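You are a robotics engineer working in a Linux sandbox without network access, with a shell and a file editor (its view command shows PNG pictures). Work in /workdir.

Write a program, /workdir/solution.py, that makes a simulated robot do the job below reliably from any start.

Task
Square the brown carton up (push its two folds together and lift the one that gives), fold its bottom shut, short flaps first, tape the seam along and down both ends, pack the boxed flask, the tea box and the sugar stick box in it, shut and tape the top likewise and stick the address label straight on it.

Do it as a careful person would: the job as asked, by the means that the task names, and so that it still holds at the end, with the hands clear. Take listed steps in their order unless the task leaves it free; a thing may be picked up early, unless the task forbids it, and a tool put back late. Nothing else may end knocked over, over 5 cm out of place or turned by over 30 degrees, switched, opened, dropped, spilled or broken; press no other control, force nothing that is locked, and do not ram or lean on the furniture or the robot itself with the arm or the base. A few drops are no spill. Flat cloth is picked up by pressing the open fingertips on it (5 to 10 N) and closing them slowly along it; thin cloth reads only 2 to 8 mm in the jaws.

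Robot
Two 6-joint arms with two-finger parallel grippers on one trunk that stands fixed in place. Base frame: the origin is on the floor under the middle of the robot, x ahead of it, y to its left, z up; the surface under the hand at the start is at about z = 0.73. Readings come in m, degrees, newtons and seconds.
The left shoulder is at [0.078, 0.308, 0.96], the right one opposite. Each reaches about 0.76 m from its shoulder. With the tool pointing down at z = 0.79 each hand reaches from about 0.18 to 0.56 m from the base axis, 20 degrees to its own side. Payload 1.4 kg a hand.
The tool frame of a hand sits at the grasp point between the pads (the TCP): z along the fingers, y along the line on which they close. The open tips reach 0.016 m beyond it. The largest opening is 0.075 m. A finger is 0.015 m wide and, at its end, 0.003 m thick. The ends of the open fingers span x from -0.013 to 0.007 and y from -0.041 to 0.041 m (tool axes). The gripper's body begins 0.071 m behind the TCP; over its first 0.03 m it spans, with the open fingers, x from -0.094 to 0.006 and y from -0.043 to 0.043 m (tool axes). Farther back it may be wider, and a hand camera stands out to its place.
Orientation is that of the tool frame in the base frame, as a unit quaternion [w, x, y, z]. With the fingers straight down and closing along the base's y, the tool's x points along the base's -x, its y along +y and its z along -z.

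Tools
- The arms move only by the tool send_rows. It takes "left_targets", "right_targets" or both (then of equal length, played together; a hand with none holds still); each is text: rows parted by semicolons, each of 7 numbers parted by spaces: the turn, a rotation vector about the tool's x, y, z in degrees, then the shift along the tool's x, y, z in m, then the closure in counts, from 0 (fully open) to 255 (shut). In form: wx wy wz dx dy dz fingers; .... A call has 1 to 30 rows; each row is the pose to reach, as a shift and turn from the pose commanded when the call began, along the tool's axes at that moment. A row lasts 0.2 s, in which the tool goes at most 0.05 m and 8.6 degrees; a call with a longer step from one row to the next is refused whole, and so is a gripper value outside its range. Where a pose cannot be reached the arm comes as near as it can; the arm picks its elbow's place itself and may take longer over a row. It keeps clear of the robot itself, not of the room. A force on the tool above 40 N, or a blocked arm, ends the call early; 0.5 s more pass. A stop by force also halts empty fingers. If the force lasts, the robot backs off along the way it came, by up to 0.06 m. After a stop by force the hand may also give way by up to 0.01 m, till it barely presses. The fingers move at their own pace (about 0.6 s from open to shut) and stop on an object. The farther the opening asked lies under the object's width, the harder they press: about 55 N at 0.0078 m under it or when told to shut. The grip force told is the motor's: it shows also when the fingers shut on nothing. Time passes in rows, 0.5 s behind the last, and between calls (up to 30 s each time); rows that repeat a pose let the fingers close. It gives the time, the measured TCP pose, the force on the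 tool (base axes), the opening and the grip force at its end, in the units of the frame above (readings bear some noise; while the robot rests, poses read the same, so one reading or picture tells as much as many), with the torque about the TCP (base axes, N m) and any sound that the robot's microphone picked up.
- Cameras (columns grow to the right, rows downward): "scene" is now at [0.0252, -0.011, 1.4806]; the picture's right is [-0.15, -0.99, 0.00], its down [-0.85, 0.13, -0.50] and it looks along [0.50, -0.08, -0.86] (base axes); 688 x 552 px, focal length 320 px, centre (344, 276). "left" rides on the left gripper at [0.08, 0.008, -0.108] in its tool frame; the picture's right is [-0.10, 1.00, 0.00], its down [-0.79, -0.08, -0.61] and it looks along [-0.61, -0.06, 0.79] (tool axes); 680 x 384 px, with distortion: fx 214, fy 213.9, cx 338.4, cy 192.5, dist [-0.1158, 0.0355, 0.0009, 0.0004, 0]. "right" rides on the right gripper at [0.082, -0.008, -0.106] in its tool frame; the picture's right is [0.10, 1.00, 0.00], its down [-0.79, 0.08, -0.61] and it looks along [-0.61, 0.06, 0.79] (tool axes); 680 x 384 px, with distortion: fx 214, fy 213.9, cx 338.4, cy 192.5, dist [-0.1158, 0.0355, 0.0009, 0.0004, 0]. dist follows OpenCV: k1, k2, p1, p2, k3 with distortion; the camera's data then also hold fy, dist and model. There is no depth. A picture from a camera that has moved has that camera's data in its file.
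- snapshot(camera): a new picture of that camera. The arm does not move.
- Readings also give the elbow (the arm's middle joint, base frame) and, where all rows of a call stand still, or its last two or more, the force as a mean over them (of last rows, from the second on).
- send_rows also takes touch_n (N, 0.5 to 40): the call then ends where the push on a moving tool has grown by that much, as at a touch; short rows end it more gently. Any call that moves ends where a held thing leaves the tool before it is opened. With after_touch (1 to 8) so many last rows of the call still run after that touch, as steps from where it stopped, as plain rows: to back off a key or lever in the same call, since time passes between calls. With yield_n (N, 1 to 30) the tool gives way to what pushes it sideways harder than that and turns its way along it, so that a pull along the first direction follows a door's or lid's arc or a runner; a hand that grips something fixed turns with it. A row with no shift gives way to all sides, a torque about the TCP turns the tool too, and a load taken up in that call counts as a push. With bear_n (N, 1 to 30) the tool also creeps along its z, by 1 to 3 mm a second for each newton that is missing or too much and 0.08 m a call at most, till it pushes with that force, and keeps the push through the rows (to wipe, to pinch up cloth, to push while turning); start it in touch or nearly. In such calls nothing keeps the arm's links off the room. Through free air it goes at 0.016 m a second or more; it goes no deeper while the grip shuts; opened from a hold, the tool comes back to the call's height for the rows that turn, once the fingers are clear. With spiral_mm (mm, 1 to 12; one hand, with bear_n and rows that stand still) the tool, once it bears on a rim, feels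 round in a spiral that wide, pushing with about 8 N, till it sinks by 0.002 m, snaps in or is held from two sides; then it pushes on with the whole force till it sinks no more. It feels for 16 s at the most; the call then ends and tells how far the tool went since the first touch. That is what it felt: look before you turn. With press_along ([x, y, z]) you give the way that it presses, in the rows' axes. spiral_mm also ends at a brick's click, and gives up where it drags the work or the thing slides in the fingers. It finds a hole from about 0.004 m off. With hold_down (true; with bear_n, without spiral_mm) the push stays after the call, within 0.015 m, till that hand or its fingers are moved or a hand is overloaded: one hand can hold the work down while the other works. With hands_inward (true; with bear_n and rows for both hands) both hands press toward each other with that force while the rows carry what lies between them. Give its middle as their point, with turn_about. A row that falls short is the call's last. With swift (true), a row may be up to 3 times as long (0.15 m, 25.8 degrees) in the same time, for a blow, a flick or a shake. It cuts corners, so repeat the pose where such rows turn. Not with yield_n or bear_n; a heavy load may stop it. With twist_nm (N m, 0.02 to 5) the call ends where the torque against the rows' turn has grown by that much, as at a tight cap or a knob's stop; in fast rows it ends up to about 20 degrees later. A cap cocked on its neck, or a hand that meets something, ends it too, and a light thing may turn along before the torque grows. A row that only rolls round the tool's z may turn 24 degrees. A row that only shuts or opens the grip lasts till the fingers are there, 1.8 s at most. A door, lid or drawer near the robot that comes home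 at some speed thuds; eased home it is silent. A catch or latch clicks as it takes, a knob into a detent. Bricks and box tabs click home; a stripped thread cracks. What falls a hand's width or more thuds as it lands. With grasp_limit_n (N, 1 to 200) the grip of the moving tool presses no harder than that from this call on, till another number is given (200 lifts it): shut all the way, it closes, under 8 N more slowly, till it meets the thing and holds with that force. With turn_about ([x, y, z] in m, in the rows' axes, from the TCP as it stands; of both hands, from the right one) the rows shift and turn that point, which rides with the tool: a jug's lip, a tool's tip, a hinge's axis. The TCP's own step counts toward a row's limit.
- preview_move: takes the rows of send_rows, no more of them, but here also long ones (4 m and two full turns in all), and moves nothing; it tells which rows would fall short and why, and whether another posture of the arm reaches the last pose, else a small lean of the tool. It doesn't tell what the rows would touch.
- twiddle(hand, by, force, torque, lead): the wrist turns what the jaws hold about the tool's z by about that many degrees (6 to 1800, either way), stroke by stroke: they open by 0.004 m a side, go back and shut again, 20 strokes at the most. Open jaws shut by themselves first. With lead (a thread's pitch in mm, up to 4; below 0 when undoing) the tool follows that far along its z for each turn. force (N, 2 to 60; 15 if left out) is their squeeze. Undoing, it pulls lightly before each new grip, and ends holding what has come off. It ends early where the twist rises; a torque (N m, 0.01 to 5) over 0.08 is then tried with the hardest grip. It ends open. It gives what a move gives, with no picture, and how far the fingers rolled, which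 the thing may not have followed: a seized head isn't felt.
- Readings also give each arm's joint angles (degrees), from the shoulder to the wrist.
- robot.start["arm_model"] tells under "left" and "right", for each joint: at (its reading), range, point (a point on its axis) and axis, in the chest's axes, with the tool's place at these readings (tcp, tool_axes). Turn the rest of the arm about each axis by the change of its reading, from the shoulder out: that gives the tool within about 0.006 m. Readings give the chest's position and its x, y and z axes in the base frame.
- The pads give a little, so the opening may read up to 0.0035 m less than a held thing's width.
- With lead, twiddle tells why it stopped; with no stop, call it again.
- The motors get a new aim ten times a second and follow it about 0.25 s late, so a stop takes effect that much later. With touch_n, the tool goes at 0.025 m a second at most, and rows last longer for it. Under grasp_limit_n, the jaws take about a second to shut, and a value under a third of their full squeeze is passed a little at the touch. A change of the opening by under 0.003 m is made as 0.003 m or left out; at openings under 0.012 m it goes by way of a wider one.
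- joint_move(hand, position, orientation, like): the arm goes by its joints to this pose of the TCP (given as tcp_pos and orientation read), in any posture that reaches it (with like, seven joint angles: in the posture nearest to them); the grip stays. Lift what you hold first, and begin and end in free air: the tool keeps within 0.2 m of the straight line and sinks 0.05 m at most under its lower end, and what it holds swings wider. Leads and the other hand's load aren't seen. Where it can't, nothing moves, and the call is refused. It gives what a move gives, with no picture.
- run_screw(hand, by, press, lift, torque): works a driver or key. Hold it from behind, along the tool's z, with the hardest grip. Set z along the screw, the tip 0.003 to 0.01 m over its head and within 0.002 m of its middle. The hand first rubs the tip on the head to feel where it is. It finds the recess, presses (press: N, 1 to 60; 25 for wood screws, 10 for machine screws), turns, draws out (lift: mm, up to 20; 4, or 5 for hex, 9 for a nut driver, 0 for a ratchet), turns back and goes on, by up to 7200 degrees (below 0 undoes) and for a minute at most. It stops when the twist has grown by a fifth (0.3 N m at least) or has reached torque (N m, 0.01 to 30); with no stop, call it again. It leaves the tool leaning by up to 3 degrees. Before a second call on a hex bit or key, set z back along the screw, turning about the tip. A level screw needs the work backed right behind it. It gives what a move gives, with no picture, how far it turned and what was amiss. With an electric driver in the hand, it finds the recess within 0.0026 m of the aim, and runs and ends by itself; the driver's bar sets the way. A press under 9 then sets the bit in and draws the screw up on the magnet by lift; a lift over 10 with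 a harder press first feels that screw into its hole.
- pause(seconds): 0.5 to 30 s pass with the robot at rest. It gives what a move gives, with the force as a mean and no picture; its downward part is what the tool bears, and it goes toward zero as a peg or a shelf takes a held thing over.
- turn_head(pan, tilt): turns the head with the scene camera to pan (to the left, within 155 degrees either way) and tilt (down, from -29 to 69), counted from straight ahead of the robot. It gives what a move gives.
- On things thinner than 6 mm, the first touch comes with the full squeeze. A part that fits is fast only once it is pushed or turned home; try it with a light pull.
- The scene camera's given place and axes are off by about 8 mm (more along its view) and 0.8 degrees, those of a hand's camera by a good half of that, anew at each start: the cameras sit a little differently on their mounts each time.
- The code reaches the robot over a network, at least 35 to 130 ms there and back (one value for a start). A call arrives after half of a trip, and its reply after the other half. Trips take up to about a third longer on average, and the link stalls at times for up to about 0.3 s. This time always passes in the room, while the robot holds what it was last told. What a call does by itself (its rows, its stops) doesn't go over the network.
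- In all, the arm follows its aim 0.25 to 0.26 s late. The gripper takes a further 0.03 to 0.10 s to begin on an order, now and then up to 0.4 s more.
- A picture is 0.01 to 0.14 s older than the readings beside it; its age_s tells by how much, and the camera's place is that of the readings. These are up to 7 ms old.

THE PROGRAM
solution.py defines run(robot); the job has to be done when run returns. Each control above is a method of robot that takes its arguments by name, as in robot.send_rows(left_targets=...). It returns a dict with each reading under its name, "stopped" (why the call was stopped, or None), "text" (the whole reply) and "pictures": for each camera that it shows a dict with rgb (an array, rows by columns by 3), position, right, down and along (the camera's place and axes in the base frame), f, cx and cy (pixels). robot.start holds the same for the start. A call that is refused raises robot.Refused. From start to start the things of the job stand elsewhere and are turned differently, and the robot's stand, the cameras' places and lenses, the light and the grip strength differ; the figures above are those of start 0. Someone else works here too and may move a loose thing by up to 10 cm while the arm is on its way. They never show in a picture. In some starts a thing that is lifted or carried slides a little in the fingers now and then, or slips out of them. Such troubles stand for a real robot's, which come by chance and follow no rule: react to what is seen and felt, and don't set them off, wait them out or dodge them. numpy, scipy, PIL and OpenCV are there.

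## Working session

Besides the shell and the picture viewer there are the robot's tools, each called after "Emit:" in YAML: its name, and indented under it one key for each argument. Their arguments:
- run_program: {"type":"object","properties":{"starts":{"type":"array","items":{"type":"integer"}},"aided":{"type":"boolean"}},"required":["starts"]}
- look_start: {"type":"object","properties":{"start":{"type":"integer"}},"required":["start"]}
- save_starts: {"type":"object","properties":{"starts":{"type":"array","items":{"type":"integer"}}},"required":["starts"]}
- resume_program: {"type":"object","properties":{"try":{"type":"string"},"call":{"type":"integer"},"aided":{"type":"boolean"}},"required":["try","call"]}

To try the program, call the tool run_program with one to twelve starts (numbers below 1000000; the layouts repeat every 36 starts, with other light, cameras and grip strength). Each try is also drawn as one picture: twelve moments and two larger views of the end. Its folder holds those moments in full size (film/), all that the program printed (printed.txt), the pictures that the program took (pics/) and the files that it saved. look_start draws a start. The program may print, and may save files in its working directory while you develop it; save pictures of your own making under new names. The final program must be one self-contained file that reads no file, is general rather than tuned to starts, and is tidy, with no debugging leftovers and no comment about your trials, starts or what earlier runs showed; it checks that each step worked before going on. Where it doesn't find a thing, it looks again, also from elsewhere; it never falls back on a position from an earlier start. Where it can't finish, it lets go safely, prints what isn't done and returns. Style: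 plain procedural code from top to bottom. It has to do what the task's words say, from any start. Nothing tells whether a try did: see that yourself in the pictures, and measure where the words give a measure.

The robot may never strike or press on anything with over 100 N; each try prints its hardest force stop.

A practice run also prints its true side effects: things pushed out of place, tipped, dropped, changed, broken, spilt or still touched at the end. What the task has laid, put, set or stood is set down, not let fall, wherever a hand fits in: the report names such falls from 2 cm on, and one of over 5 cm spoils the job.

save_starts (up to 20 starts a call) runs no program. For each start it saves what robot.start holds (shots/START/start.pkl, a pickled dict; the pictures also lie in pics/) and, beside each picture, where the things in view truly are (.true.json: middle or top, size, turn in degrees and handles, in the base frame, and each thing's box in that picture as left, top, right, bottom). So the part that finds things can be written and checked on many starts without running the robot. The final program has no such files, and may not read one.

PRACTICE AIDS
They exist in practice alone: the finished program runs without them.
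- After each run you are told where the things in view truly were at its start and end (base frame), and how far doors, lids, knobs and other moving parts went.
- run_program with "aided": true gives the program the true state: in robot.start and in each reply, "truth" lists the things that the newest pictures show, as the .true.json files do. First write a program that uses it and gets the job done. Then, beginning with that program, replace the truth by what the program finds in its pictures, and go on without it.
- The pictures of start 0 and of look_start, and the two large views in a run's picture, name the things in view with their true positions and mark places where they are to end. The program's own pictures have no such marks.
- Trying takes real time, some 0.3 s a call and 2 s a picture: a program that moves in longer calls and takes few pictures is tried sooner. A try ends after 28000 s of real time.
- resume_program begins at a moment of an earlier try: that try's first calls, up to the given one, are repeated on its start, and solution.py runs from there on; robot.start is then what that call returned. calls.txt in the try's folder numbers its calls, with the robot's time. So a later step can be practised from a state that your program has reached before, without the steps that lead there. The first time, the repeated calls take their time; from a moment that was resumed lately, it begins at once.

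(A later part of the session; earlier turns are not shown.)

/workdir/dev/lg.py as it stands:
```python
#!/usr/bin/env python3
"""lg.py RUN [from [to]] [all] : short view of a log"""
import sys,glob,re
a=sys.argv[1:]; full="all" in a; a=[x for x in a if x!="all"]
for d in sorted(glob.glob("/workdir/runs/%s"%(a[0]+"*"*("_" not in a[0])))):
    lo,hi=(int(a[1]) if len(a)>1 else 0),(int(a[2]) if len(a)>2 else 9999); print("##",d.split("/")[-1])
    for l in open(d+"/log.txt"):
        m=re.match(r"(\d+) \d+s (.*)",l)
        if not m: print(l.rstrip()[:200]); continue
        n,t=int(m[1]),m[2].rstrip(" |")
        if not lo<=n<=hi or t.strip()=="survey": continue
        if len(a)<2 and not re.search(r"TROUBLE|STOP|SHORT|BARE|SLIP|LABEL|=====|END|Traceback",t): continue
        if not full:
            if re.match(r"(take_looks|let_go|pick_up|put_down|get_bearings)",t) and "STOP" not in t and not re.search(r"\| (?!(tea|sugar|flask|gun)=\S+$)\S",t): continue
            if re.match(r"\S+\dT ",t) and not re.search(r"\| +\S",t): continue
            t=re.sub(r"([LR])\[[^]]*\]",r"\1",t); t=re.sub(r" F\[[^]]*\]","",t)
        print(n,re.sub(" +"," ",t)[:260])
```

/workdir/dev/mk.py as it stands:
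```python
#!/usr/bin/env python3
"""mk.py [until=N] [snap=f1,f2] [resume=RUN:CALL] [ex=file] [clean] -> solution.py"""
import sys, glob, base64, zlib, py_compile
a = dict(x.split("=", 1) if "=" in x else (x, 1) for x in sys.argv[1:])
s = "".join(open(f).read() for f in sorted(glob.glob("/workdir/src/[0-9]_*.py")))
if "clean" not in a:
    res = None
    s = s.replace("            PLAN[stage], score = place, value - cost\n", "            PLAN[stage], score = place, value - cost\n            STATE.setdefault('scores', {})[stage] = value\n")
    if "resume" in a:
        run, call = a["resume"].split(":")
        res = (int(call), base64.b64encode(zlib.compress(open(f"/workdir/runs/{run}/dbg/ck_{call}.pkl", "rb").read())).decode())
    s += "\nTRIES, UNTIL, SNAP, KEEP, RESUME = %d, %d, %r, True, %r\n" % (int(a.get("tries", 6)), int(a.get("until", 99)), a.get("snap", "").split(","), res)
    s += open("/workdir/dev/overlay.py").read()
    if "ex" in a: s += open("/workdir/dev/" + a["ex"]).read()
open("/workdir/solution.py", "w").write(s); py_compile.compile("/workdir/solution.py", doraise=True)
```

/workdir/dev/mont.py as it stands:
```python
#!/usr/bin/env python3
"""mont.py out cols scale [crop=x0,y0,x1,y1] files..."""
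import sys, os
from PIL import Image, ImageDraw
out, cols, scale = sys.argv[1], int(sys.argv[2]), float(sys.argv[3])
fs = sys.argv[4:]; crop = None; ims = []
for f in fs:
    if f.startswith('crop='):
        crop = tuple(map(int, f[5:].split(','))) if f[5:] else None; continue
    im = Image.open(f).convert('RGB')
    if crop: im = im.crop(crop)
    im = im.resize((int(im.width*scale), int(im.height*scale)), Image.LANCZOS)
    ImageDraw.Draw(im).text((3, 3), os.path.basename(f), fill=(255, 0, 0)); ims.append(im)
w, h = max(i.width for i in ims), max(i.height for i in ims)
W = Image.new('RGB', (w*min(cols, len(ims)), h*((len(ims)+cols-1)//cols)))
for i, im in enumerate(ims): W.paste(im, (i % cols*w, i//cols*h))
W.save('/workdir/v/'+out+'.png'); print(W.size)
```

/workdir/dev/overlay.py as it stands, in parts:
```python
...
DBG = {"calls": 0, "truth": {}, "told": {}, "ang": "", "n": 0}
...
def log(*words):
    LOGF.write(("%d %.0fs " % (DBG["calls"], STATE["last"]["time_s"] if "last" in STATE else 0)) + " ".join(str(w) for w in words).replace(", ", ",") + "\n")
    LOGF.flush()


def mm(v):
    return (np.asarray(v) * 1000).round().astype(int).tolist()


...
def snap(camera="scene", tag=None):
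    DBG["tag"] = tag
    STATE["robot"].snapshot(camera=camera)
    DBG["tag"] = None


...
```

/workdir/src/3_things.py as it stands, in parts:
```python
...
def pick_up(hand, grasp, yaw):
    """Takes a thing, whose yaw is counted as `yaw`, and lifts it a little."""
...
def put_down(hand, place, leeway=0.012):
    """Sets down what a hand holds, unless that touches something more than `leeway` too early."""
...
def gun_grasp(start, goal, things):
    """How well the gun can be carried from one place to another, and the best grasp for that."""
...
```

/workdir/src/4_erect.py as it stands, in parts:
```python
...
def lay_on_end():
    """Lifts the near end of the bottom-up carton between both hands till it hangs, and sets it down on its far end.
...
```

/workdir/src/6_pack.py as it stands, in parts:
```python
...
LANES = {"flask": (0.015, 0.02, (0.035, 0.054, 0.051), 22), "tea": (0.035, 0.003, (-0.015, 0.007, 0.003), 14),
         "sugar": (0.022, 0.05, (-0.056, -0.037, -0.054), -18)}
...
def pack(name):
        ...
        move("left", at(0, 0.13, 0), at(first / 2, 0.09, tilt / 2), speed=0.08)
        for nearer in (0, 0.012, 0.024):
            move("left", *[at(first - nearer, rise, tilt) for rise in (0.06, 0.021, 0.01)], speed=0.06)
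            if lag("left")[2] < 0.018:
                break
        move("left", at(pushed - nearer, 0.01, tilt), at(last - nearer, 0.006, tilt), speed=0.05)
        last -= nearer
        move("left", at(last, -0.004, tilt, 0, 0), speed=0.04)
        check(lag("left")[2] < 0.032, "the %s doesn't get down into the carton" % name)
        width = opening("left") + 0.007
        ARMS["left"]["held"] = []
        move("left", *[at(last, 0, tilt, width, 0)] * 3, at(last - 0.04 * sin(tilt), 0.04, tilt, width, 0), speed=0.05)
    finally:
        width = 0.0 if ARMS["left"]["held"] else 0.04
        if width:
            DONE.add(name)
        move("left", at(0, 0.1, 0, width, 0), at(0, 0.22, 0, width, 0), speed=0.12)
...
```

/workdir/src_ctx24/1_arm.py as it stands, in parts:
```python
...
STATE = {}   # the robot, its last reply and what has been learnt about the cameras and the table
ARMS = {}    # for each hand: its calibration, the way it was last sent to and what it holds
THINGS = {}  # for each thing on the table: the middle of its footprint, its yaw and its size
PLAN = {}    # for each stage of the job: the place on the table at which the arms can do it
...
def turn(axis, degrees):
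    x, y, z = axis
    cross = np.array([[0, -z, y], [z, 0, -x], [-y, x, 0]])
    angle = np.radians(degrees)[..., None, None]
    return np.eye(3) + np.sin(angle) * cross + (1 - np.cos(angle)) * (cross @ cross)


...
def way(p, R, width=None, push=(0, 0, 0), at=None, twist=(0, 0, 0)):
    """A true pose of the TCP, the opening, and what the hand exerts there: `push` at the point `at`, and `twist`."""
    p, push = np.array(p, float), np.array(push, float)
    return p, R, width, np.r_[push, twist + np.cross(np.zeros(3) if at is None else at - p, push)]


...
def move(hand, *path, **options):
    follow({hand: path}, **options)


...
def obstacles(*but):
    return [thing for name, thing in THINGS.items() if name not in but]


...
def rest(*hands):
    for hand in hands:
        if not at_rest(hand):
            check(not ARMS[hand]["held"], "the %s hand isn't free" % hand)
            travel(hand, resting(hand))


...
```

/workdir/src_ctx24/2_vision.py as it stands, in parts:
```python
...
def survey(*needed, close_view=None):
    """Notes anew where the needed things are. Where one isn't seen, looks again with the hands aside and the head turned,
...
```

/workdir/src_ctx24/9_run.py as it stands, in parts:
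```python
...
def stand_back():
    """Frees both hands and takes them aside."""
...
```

Emit:
resume_program:
  try: "139_start189"
  call: 303
  aided: true

```text
start 189: the program ran to its end; ended at 599 s after 20 calls; force stops 0; side effects: none; picture: runs/141_start189/film.png
truly, at the start (base frame, m): boxed flask middle [0.378, 0.195, 0.757], turned -90.0 degrees; brown carton inside top [0.487, -0.056, 0.818], turned -95.0 degrees; tea box middle [0.504, 0.3, 0.751], turned 173.0 degrees; sugar stick box middle [0.498, 0.122, 0.747], turned 0.0 degrees; address label middle [0.613, 0.21, 0.805], turned -90.0 degrees; brown carton front bottom flap middle [0.438, -0.051, 0.732], turned to 0.0 degrees (shut 90.0, open 0.0); brown carton left bottom flap middle [0.445, -0.016, 0.739], turned to 0.0 degrees (shut 90.0, open 0.0); brown carton back bottom flap middle [0.422, -0.22, 0.742], turned to 0.0 degrees (shut 90.0, open 0.0); brown carton left wall middle [0.535, -0.025, 0.739], turned to 2.0 degrees (shut 90.0, open 0.0); brown carton back wall middle [0.516, -0.229, 0.742], turned to 178.0 degrees (shut 90.0, open 0.0); brown carton left top flap middle [0.624, -0.033, 0.739], turned to 0.0 degrees (shut 90.0, open 0.0); brown carton back top flap middle [0.609, -0.238, 0.742], turned to 0.0 degrees (shut 90.0, open 0.0)
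truly, at the end (base frame, m): brown carton middle [0.383, -0.018, 0.782], turned 136.0 degrees; boxed flask middle [0.497, 0.073, 0.764], turned -44.0 degrees; brown carton inside top [0.443, 0.044, 0.738], turned 136.0 degrees; tea box middle [0.445, 0.049, 0.758], turned 135.0 degrees; sugar stick box middle [0.443, -0.032, 0.755], turned -44.0 degrees; address label middle [0.613, 0.21, 0.805], turned -90.0 degrees; red tape gun middle [0.433, -0.497, 0.759], turned 64.0 degrees
truly, parts that move: brown carton front bottom flap turns from 90 (shut) to 0 (open) degrees: 0 at the start, 0 to 90.1 on the way, 90.1 at the end; brown carton left bottom flap turns from 90 (shut) to 0 (open) degrees: 0 at the start, 0 to 89.9 on the way, 89.9 at the end; brown carton back bottom flap turns from 90 (shut) to 0 (open) degrees: 0 at the start, 0 to 0 on the way, 0 at the end; brown carton left wall turns from 90 (shut) to 0 (open) degrees: 2 at the start, 2 to 87.7 on the way, 87.7 at the end; brown carton back wall turns from 90 (shut) to 0 (open) degrees: 178 at the start, 92.3 to 178 on the way, 92.3 at the end; brown carton left top flap turns from 90 (shut) to 0 (open) degrees: 0 at the start, -3.7 to 1.5 on the way, -1.4 at the end; brown carton back top flap turns from 90 (shut) to 0 (open) degrees: 0 at the start, 0 to 0.4 on the way, 0.4 at the end; brown carton right wall turns from 90 (shut) to 0 (open) degrees: 87.7 at the start, 87.7 to 87.7 on the way, 87.7 at the end
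```

```bash
cd /workdir && python3 dev/lg.py 141_start189 0 999 all | grep -E "pack:" | cut -c1-210
```

```text
313  carton pack:2155 upright 0.84 [435,47] 46 sh1 err [0,3] -0
314 pack:2161T |L[477,10,997] e[2,2,4] r1 F[-5,4,-4] o44.3 | sugar=[464,24,982,-44,1] lw=87
316 pack:2163 |L[474,9,967] e[-1,1,-1] r0 F[2,-1,0] o44.3 | sugar=[462,24,951,-44,1]
317 pack:2166 |L[458,-10,867] e[1,0,5] r1 F[0,-1,0] o44.3 | sugar=[446,3,852,-45,8]
318 pack:2168 |L[451,-38,789] e[1,2,5] r0 F[-4,4,0] o44.3 | tea=[443,43,758,136,0] sugar=[440,-24,774,-44,17] lt=-2
319 pack:2171 |L[456,-38,787] e[3,1,7] r1 F[0,1,2] o44.3 | flask=[494,73,764,-44,0] in=[441,44,738,136,0] tea=[447,45,758,136,0] sugar=[444,-24,773,-44,18]
320 pack:2173 |L[457,-41,784] e[5,-2,14] r2 F[2,0,2] o44.2
321 pack:2177 |L[451,-21,812] e[1,-2,-2] r0 F[4,-4,-2] o51.2 | tea=[445,49,758,135,0] sugar=[443,-32,755,-44,0]
322 pack:2182 |L[478,7,988] e[2,-1,-1] r1 F[-2,2,-2] o39.2
323 pack:2183T |L[202,562,1020] e[2,2,0] r0 F[1,-1,-1] o75.0
```

```bash
cd /workdir && cat > dev/ex45.py <<'E'
LANES["sugar"] = (0.022, 0.05, (-0.056, -0.037, -0.054), -24)
E
python3 dev/mk.py tries=2 until=8 ex=ex45.py resume=139_start189:303
```

```text
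(no output)
```

Emit:
resume_program:
  try: "139_start189"
  call: 303
  aided: true

```text
start 189: the program ran to its end; ended at 599 s after 20 calls; force stops 0; side effects: none; picture: runs/142_start189/film.png
truly, at the start (base frame, m): boxed flask middle [0.378, 0.195, 0.757], turned -90.0 degrees; brown carton inside top [0.487, -0.056, 0.818], turned -95.0 degrees; tea box middle [0.504, 0.3, 0.751], turned 173.0 degrees; sugar stick box middle [0.498, 0.122, 0.747], turned 0.0 degrees; address label middle [0.613, 0.21, 0.805], turned -90.0 degrees; brown carton front bottom flap middle [0.438, -0.051, 0.732], turned to 0.0 degrees (shut 90.0, open 0.0); brown carton left bottom flap middle [0.445, -0.016, 0.739], turned to 0.0 degrees (shut 90.0, open 0.0); brown carton back bottom flap middle [0.422, -0.22, 0.742], turned to 0.0 degrees (shut 90.0, open 0.0); brown carton left wall middle [0.535, -0.025, 0.739], turned to 2.0 degrees (shut 90.0, open 0.0); brown carton back wall middle [0.516, -0.229, 0.742], turned to 178.0 degrees (shut 90.0, open 0.0); brown carton left top flap middle [0.624, -0.033, 0.739], turned to 0.0 degrees (shut 90.0, open 0.0); brown carton back top flap middle [0.609, -0.238, 0.742], turned to 0.0 degrees (shut 90.0, open 0.0)
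truly, at the end (base frame, m): brown carton middle [0.384, -0.018, 0.782], turned 135.0 degrees; boxed flask middle [0.499, 0.071, 0.764], turned -45.0 degrees; brown carton inside top [0.445, 0.043, 0.738], turned 135.0 degrees; tea box middle [0.445, 0.051, 0.758], turned 135.0 degrees; sugar stick box middle [0.442, -0.037, 0.755], turned -46.0 degrees; address label middle [0.613, 0.21, 0.805], turned -90.0 degrees; red tape gun middle [0.433, -0.497, 0.759], turned 64.0 degrees
truly, parts that move: brown carton front bottom flap turns from 90 (shut) to 0 (open) degrees: 0 at the start, 0 to 90.1 on the way, 90.1 at the end; brown carton left bottom flap turns from 90 (shut) to 0 (open) degrees: 0 at the start, 0 to 89.9 on the way, 89.9 at the end; brown carton back bottom flap turns from 90 (shut) to 0 (open) degrees: 0 at the start, 0 to 0 on the way, 0 at the end; brown carton left wall turns from 90 (shut) to 0 (open) degrees: 2 at the start, 2 to 87.7 on the way, 87.7 at the end; brown carton back wall turns from 90 (shut) to 0 (open) degrees: 178 at the start, 92.3 to 178 on the way, 92.3 at the end; brown carton left top flap turns from 90 (shut) to 0 (open) degrees: 0 at the start, -2.8 to 1.5 on the way, -1.4 at the end; brown carton back top flap turns from 90 (shut) to 0 (open) degrees: 0 at the start, 0 to 0.4 on the way, 0.4 at the end; brown carton right wall turns from 90 (shut) to 0 (open) degrees: 87.7 at the start, 87.7 to 87.7 on the way, 87.7 at the end
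```

```bash
cd /workdir && python3 dev/lg.py 142_start189 0 999 all | grep -E "pack:" | cut -c1-210
```

```text
313  carton pack:2155 upright 0.84 [435,47] 46 sh1 err [0,3] -0
314 pack:2161T |L[476,9,999] e[0,1,5] r1 F[1,-1,0] o44.3 | sugar=[464,24,983,-44,1] lw=87
316 pack:2163 |L[475,10,969] e[-1,2,0] r1 F[1,-1,0] o44.3 | sugar=[463,24,953,-44,1]
317 pack:2166 |L[457,-11,866] e[-1,-1,3] r1 F[-4,1,-1] o44.3 | sugar=[444,1,851,-45,11]
318 pack:2168 |L[452,-39,790] e[0,0,5] r1 F[-7,4,2] o44.3 | tea=[443,43,758,136,0] sugar=[440,-26,776,-44,23]
319 pack:2171 |L[456,-39,789] e[3,-1,8] r1 F[-2,3,2] o44.3 | flask=[495,72,764,-45,0] in=[442,43,738,135,0] tea=[448,44,758,135,0] sugar=[445,-26,776,-44,24]
320 pack:2173 |L[458,-41,786] e[5,-3,15] r2 F[-2,2,3] o44.3 | sugar=[448,-29,772,-44,24] lt=-2
321 pack:2177 |L[453,-18,811] e[0,-3,-4] r0 F[2,-2,-1] o51.3 | flask=[499,71,764,-45,0] tea=[445,51,758,135,0] sugar=[442,-37,755,-46,0]
322 pack:2182 |L[477,7,984] e[2,-1,-4] r1 F[-2,2,-2] o39.3
323 pack:2183T |L[201,562,1020] e[1,2,0] r0 F[2,3,3] o75.0
```

```bash
cd /workdir && cat > dev/ex45.py <<'E'
_check2 = check
def check(worked, complaint):
    if "sugar doesn't get down into" in complaint:
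        snap("left", "low"); snap("scene", "low")
        p, R, w, wr = ARMS["left"]["way"]
        for f in (2, 4, 6):
            move("left", way(p, R, w, -f * Z), speed=0.04)
            log("   true", {n: (mm(DBG["truth"][n].get("centre", DBG["truth"][n].get("top"))), DBG["truth"][n].get("yaw"), DBG["truth"][n].get("tilt")) for n in ("sugar", "tea", "in")})
        snap("left", "pressed")
    _check2(worked, complaint)
E
python3 dev/mk.py tries=2 until=8 ex=ex45.py resume=139_start189:303
```

```text
(no output)
```

Emit:
resume_program:
  try: "139_start189"
  call: 303
  aided: true

```text
start 189: the program ran to its end; ended at 603 s after 26 calls; force stops 0; side effects: none; picture: runs/143_start189/film.png
truly, at the start (base frame, m): boxed flask middle [0.378, 0.195, 0.757], turned -90.0 degrees; brown carton inside top [0.487, -0.056, 0.818], turned -95.0 degrees; tea box middle [0.504, 0.3, 0.751], turned 173.0 degrees; sugar stick box middle [0.498, 0.122, 0.747], turned 0.0 degrees; address label middle [0.613, 0.21, 0.805], turned -90.0 degrees; brown carton front bottom flap middle [0.438, -0.051, 0.732], turned to 0.0 degrees (shut 90.0, open 0.0); brown carton left bottom flap middle [0.445, -0.016, 0.739], turned to 0.0 degrees (shut 90.0, open 0.0); brown carton back bottom flap middle [0.422, -0.22, 0.742], turned to 0.0 degrees (shut 90.0, open 0.0); brown carton left wall middle [0.535, -0.025, 0.739], turned to 2.0 degrees (shut 90.0, open 0.0); brown carton back wall middle [0.516, -0.229, 0.742], turned to 178.0 degrees (shut 90.0, open 0.0); brown carton left top flap middle [0.624, -0.033, 0.739], turned to 0.0 degrees (shut 90.0, open 0.0); brown carton back top flap middle [0.609, -0.238, 0.742], turned to 0.0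 degrees (shut 90.0, open 0.0)
truly, at the end (base frame, m): brown carton middle [0.383, -0.018, 0.782], turned 135.0 degrees; boxed flask middle [0.498, 0.072, 0.764], turned -45.0 degrees; brown carton inside top [0.444, 0.043, 0.738], turned 135.0 degrees; tea box middle [0.446, 0.048, 0.758], turned 135.0 degrees; sugar stick box middle [0.445, -0.032, 0.755], turned -42.0 degrees; address label middle [0.613, 0.21, 0.805], turned -90.0 degrees; red tape gun middle [0.433, -0.497, 0.759], turned 64.0 degrees
truly, parts that move: brown carton front bottom flap turns from 90 (shut) to 0 (open) degrees: 0 at the start, 0 to 90.1 on the way, 90.1 at the end; brown carton left bottom flap turns from 90 (shut) to 0 (open) degrees: 0 at the start, 0 to 89.9 on the way, 89.8 at the end; brown carton back bottom flap turns from 90 (shut) to 0 (open) degrees: 0 at the start, 0 to 0 on the way, 0 at the end; brown carton left wall turns from 90 (shut) to 0 (open) degrees: 2 at the start, 2 to 87.7 on the way, 87.7 at the end; brown carton back wall turns from 90 (shut) to 0 (open) degrees: 178 at the start, 92.3 to 178 on the way, 92.3 at the end; brown carton left top flap turns from 90 (shut) to 0 (open) degrees: 0 at the start, -5.6 to 1.5 on the way, -1.4 at the end; brown carton back top flap turns from 90 (shut) to 0 (open) degrees: 0 at the start, 0 to 0.4 on the way, 0.4 at the end; brown carton right wall turns from 90 (shut) to 0 (open) degrees: 87.7 at the start, 87.7 to 87.7 on the way, 87.7 at the end
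```

```bash
cd /workdir && python3 dev/lg.py 143_start189 317 999 all | cut -c1-210; D=runs/143_start189/dbg; python3 dev/mont.py low 2 1 $D/*left_low.jpg $D/*left_pressed.jpg
```

```text
## 143_start189
317 pack:2166 |L[458,-11,867] e[1,-1,6] r1 F[-3,2,0] o44.3 | sugar=[447,4,852,-44,8]
318 pack:2168 |L[452,-40,789] e[1,1,5] r0 F[-3,3,-1] o44.3 | tea=[443,43,758,136,0] sugar=[440,-25,774,-44,17] lt=-2
319 pack:2171 |L[455,-39,787] e[3,0,7] r0 F[-2,2,2] o44.3 | flask=[494,72,764,-44,0] in=[441,43,738,136,0] tea=[447,44,758,136,0]
320 pack:2173 |L[457,-42,783] e[5,-3,13] r1 F[-1,2,2] o44.3 | sugar=[446,-28,769,-44,17]
323 pack:2174 |L[456,-42,782] e[4,-3,12] r2 F[-2,1,4] o44.3
323  true {'sugar': ([446,-28,768],-43.0,17),'tea': ([448,44,758],135.0,0),'in': ([442,43,738],135.0,None)}
324 pack:2174 |L[457,-43,781] e[5,-4,11] r1 F[1,0,6] o44.2 | lt=-5
324  true {'sugar': ([447,-28,767],-43.0,17),'tea': ([448,44,758],135.0,0),'in': ([442,43,738],135.0,None)}
325 pack:2174 |L[458,-42,780] e[6,-3,10] r1 F[-2,0,8] o44.2
325  true {'sugar': ([447,-29,767],-43.0,17),'tea': ([448,44,758],135.0,0),'in': ([443,42,738],135.0,None)}
327 pack:2177 |L[451,-23,812] e[1,-4,-2] r0 F[1,-2,0] o51.2 | flask=[498,72,764,-45,0] tea=[446,48,758,135,0] sugar=[445,-32,755,-42,0] lt=-1
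328 pack:2182 |L[477,8,985] e[1,0,-3] r0 F[-2,1,-2] o39.2
329 pack:2183T |L[200,561,1020] e[0,1,0] r0 F[2,3,1] o75.0
329 END real 54s
(1360, 384)
```

View /workdir/v/low.png

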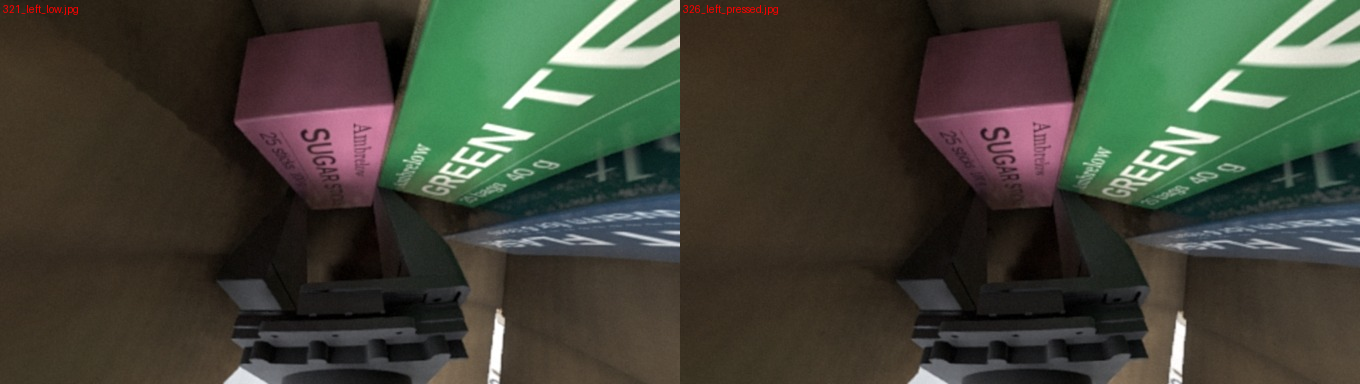

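```bash
cd /workdir && sed -i 's/check(lag("left")\[2\] < 0.032, "the %s doesn/check(lag("left")[2] < 0.026, "the %s doesn/' src/6_pack.py && grep -n "0.026" src/6_pack.py && cat > dev/ex46.py <<'E'
def experiment(robot):
    lay_on_end()
    log("FORM", STATE["form"])
    for tilt in (16, -24):
        survey("gun")
        rating, grasp = gun_grasp(THINGS["gun"], PLAN["gun"], obstacles("gun"))
        pick_up("right", grasp, THINGS["gun"][1])
        ARMS["right"]["grasp"] = "gun", grasp[1], turn(Y, tilt) @ grasp[2]
        try:
            put_down("right", PLAN["gun"])
            rest("right")
        except Trouble as t:
            print("drill:", t)
            stand_back()
    survey("gun")
E
python3 dev/mk.py tries=2 ex=ex46.py resume=139_start185:439
```

```text
65:        check(lag("left")[2] < 0.026, "the %s doesn't get down into the carton" % name)
```

Emit:
resume_program:
  try: "139_start185"
  call: 439
  aided: true

```text
start 185: the program ran to its end; ended at 898 s after 67 calls; force stops 0; side effects: none; picture: runs/144_start185/film.png
truly, at the start (base frame, m): brown carton middle [0.471, -0.166, 0.732], turned -96.0 degrees; boxed flask middle [0.371, 0.077, 0.757], turned -84.0 degrees; brown carton inside top [0.427, -0.161, 0.818], turned -96.0 degrees; tea box middle [0.565, 0.171, 0.751], turned -99.0 degrees; sugar stick box middle [0.512, 0.023, 0.747], turned -8.0 degrees; address label middle [0.649, 0.028, 0.805], turned -103.0 degrees; brown carton front bottom flap middle [0.378, -0.156, 0.732], turned to 0.0 degrees (shut 90.0, open 0.0); brown carton left bottom flap middle [0.386, -0.121, 0.739], turned to 0.0 degrees (shut 90.0, open 0.0); brown carton back bottom flap middle [0.361, -0.325, 0.742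], turned to 0.0 degrees (shut 90.0, open 0.0); brown carton left wall middle [0.475, -0.131, 0.739], turned to 2.0 degrees (shut 90.0, open 0.0); brown carton back wall middle [0.454, -0.335, 0.742], turned to 178.0 degrees (shut 90.0, open 0.0); brown carton left top flap middle [0.564, -0.14, 0.739], turned to 0.0 degrees (shut 90.0, open 0.0); brown carton back top flap middle [0.547, -0.344, 0.742], turned to 0.0 degrees (shut 90.0, open 0.0)
truly, at the end (base frame, m): brown carton middle [0.459, -0.198, 0.853], turned 90.0 degrees; boxed flask middle [0.515, 0.315, 0.757], turned -9.0 degrees; brown carton inside top [0.504, -0.111, 0.857], turned 90.0 degrees; tea box middle [0.594, 0.184, 0.751], turned 2.0 degrees; sugar stick box middle [0.371, 0.262, 0.747], turned -14.0 degrees; address label middle [0.649, 0.028, 0.805], turned -103.0 degrees; red tape gun middle [0.421, -0.473, 0.759], turned 68.0 degrees; brown carton front top flap middle [0.365, -0.197, 0.853], turned to 1.1 degrees (shut 90.0, open 0.0)
truly, parts that move: brown carton front bottom flap turns from 90 (shut) to 0 (open) degrees: 0 at the start, -1.6 to 90.3 on the way, 90.2 at the end; brown carton left bottom flap turns from 90 (shut) to 0 (open) degrees: 0 at the start, 0 to 149 on the way, 89.9 at the end; brown carton back bottom flap turns from 90 (shut) to 0 (open) degrees: 0 at the start, -7.6 to 90.3 on the way, 90.2 at the end; brown carton left wall turns from 90 (shut) to 0 (open) degrees: 2 at the start, 2 to 110 on the way, 87.9 at the end; brown carton back wall turns from 90 (shut) to 0 (open) degrees: 178 at the start, 70 to 178 on the way, 92.1 at the end; brown carton left top flap turns from 90 (shut) to 0 (open) degrees: 0 at the start, 0 to 5.1 on the way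, 0.8 at the end; brown carton back top flap turns from 90 (shut) to 0 (open) degrees: 0 at the start, -1.5 to 3 on the way, 0.7 at the end; brown carton front top flap turns from 90 (shut) to 0 (open) degrees: 1.1 at the start, 1.1 to 1.1 on the way, 1.1 at the end
drill: the gun doesn't get down to the table
```

```bash
cd /workdir && python3 dev/lg.py 144_start185 0 999 all | cut -c1-190 | grep -vE "survey|find"
```

```text
## 144_start185
440  carton prepare:2437 bottom up 0.79 [401,-195] 73 sh1 err [4,-2] 0 fb=90 lb=90 lw=87
441  plan gun back=[574,-631]-4(0.8) gun=[420,-480]65(0.8) shut upright=[435,-190]5(0.8) tape upright=[500,-150]60(0.8) pack=[400,-60]35(0.8) on end=[410,-110]0(0.8) lift=[481,-195]73(0.8) 0
442  carton lay_on_end:1624 bottom up 0.79 [401,-195] 73 sh1 err [4,-2] 0
443  carton slide_to:1342 bottom up 0.79 [401,-195] 73 sh0 err [4,-2] 0
444 drag:1331T |R[333,-215,989] e[0,0,2] r1 F[-1,0,0] o74.8 | kb=90
446 through:1324 |R[332,-214,955] e[0,1,3] r1 F[1,0,1] o74.8
447 through:1324 |R[330,-216,932] e[-3,-1,-5] r1 F[-1,1,5] o74.8
448 through:1324 |R[434,-215,934] e[1,0,-3] r1 F[-6,0,6] o75.0 | in=[498,-191,911,-15,0]
449 through:1324 |R[433,-215,994] e[0,0,-3] r1 F[-4,0,-1] o74.8
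450 slide_to:1349T |R[202,-559,1019] e[2,1,-1] r0 F[1,-2,1] o74.8
451  carton slide_to:1350 bottom up 0.84 [507,-193] 75 sh-0 err [9,-2] -0
452 drag:1331T |R[405,-225,989] e[0,0,2] r0 F[3,1,1] o74.8
454 through:1324 |R[405,-225,954] e[0,0,2] r0 F[2,1,1] o74.8
455 through:1324 |R[402,-224,933] e[-3,1,-4] r1 F[-2,0,7] o74.8
456 through:1324 |R[366,-229,932] e[-3,-2,-5] r1 F[4,0,7] o75.0 | in=[467,-197,911,-17,0]
457 through:1324 |R[370,-228,992] e[0,-1,-5] r1 F[-2,-1,-1] o74.8
458 slide_to:1349T |R[200,-559,1020] e[0,1,0] r0 F[1,-1,1] o74.8
459  carton slide_to:1350 bottom up 0.83 [474,-199] 73 sh-0 err [7,-2] 0
460 lay_on_end:1632T |L[376,-48,905] e[-2,1,1] r0 F[0,1,0] o75.0
461 lay_on_end:1632T |R[316,-275,917] e[-1,-1,0] r0 F[0,-2,0] o74.8
463 lay_on_end:1639 |L[368,-78,871] e[-1,0,2] r0 F[-1,3,2] o75.0 |R[325,-244,883] e[-1,1,1] r0 F[3,-1,-1] o74.8
464 lay_on_end:1641 |L[362,-95,875] e[-3,-3,6] r2 F[2,4,-1] o75.0 |R[331,-228,884] e[1,3,3] r1 F[0,-5,0] o75.0 | in=[471,-200,911,-16,0]
465 lay_on_end:1642 |L[443,-42,1052] e[0,-4,0] r1 F[-7,7,-4] o75.0 |R[440,-179,1050] e[2,2,-1] r0 F[-6,-3,-4] o75.0 | in=[498,-114,907,170,0]
467 lay_on_end:1644 |L[444,-43,994] e[1,-4,10] r2 F[3,2,2] o75.0 |R[442,-180,989] e[4,2,6] r1 F[1,-4,2] o75.0 | in=[504,-111,857,90,0]
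468 lay_on_end:1646 |L[444,10,1017] e[1,-1,-3] r1 F[-2,-1,-1] o75.0 |R[438,-230,1022] e[0,1,3] r0 F[-2,1,-1] o74.8
469 lay_on_end:1648T |L[202,559,1021] e[2,-1,1] r0 F[2,2,2] o75.0 |R e[0,2,3] r0 F[-1,1,0] o74.8
470 lay_on_end:1648T |R[201,-558,1020] e[1,2,0] r0 F[2,-4,2] o74.8
471  carton recognise_carton:974 on end 0.80 [426,-110] -1 sh-1 upright:0.81 bottom up:0.73 on end:0.80
471 FORM on end
473 pick_up:1110T |R[409,-541,819] e[-2,-1,3] r0 F[-2,3,0] o74.8
475 pick_up:1119 |R[411,-542,800] e[0,-2,4] r1 F[0,-2,0] o74.8
476 pick_up:1121 |R[412,-538,755] e[0,2,-1] r0 F[1,-1,0] o74.8
477 pick_up:1127 |R[412,-539,754] e[0,1,-2] r0 F[0,0,0] o21.8
478 pick_up:1133 |R[412,-538,822] e[0,2,-9] r1 F[-2,2,-6] o21.8 | gun=[415,-485,827,68,0]
480 put_down:1144T |R[414,-536,828] e[0,-1,-3] r0 F[1,-2,-6] o21.8 | gun=[418,-484,817,66,16]
482 put_down:1148 |R[427,-535,791] e[13,0,20] r3 F[0,0,1] o21.8 | gun=[432,-482,784,65,11]
483 put_down:1150 |R[416,-532,830] e[1,3,-1] r1 F[-1,1,-5] o21.8 | gun=[421,-480,822,66,13]
484 put_down:1144T |R[414,-538,830] e[2,2,-1] r0 F[1,1,-5] o21.8 | gun=[417,-484,822,68,13]
486 put_down:1148 |R[421,-540,788] e[9,0,17] r3 F[0,0,2] o21.8 | gun=[423,-486,782,68,10]
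487 put_down:1152 |R[421,-540,764] e[9,0,12] r3 F[-6,2,5] o21.8 | gun=[423,-487,764,68,4]
488 put_down:1156 |R[411,-540,759] e[0,0,3] r1 F[-4,3,1] o46.8 | gun=[424,-489,759,67,0]
489 put_down:1157 |R[410,-539,823] e[-2,1,-3] r1 F[2,-1,-1] o46.8
490 stand_back:2496T |R[204,-560,1019] e[4,0,-1] r0 F[2,-2,1] o74.8
492 pick_up:1110T |R[420,-542,818] e[0,0,2] r0 F[0,-1,0] o74.8
494 pick_up:1119 |R[421,-542,800] e[1,-1,4] r0 F[0,2,0] o74.8
495 pick_up:1121 |R[418,-543,755] e[-1,-1,-1] r0 F[-1,0,1] o74.8
496 pick_up:1127 |R[420,-542,754] e[1,0,-2] r0 F[0,-2,1] o21.8 | gun=[419,-488,759,70,0]
497 pick_up:1133 |R[420,-540,822] e[0,2,-9] r1 F[0,0,-4] o21.8 | gun=[418,-488,826,70,0]
499 put_down:1144T |R[417,-535,832] e[3,-1,1] r1 F[1,-2,-4] o21.8 | gun=[416,-489,855,67,23]
501 put_down:1148 |R[414,-535,779] e[0,0,8] r0 F[0,2,-1] o21.8 | gun=[413,-486,802,66,21]
502 put_down:1152 |R[414,-535,765] e[0,0,13] r0 F[0,1,8] o21.8 | gun=[416,-482,782,66,13]
503 put_down:1156 |R[414,-536,766] e[-1,-2,10] r0 F[-1,0,4] o46.8 | gun=[421,-473,760,68,1]
504 put_down:1157 |R[411,-533,822] e[-3,2,-4] r2 F[3,-4,-1] o46.8
505 experiment:2813T |R[201,-557,1020] e[1,3,0] r0 F[1,-2,2] o74.8
506 END real 982s
```

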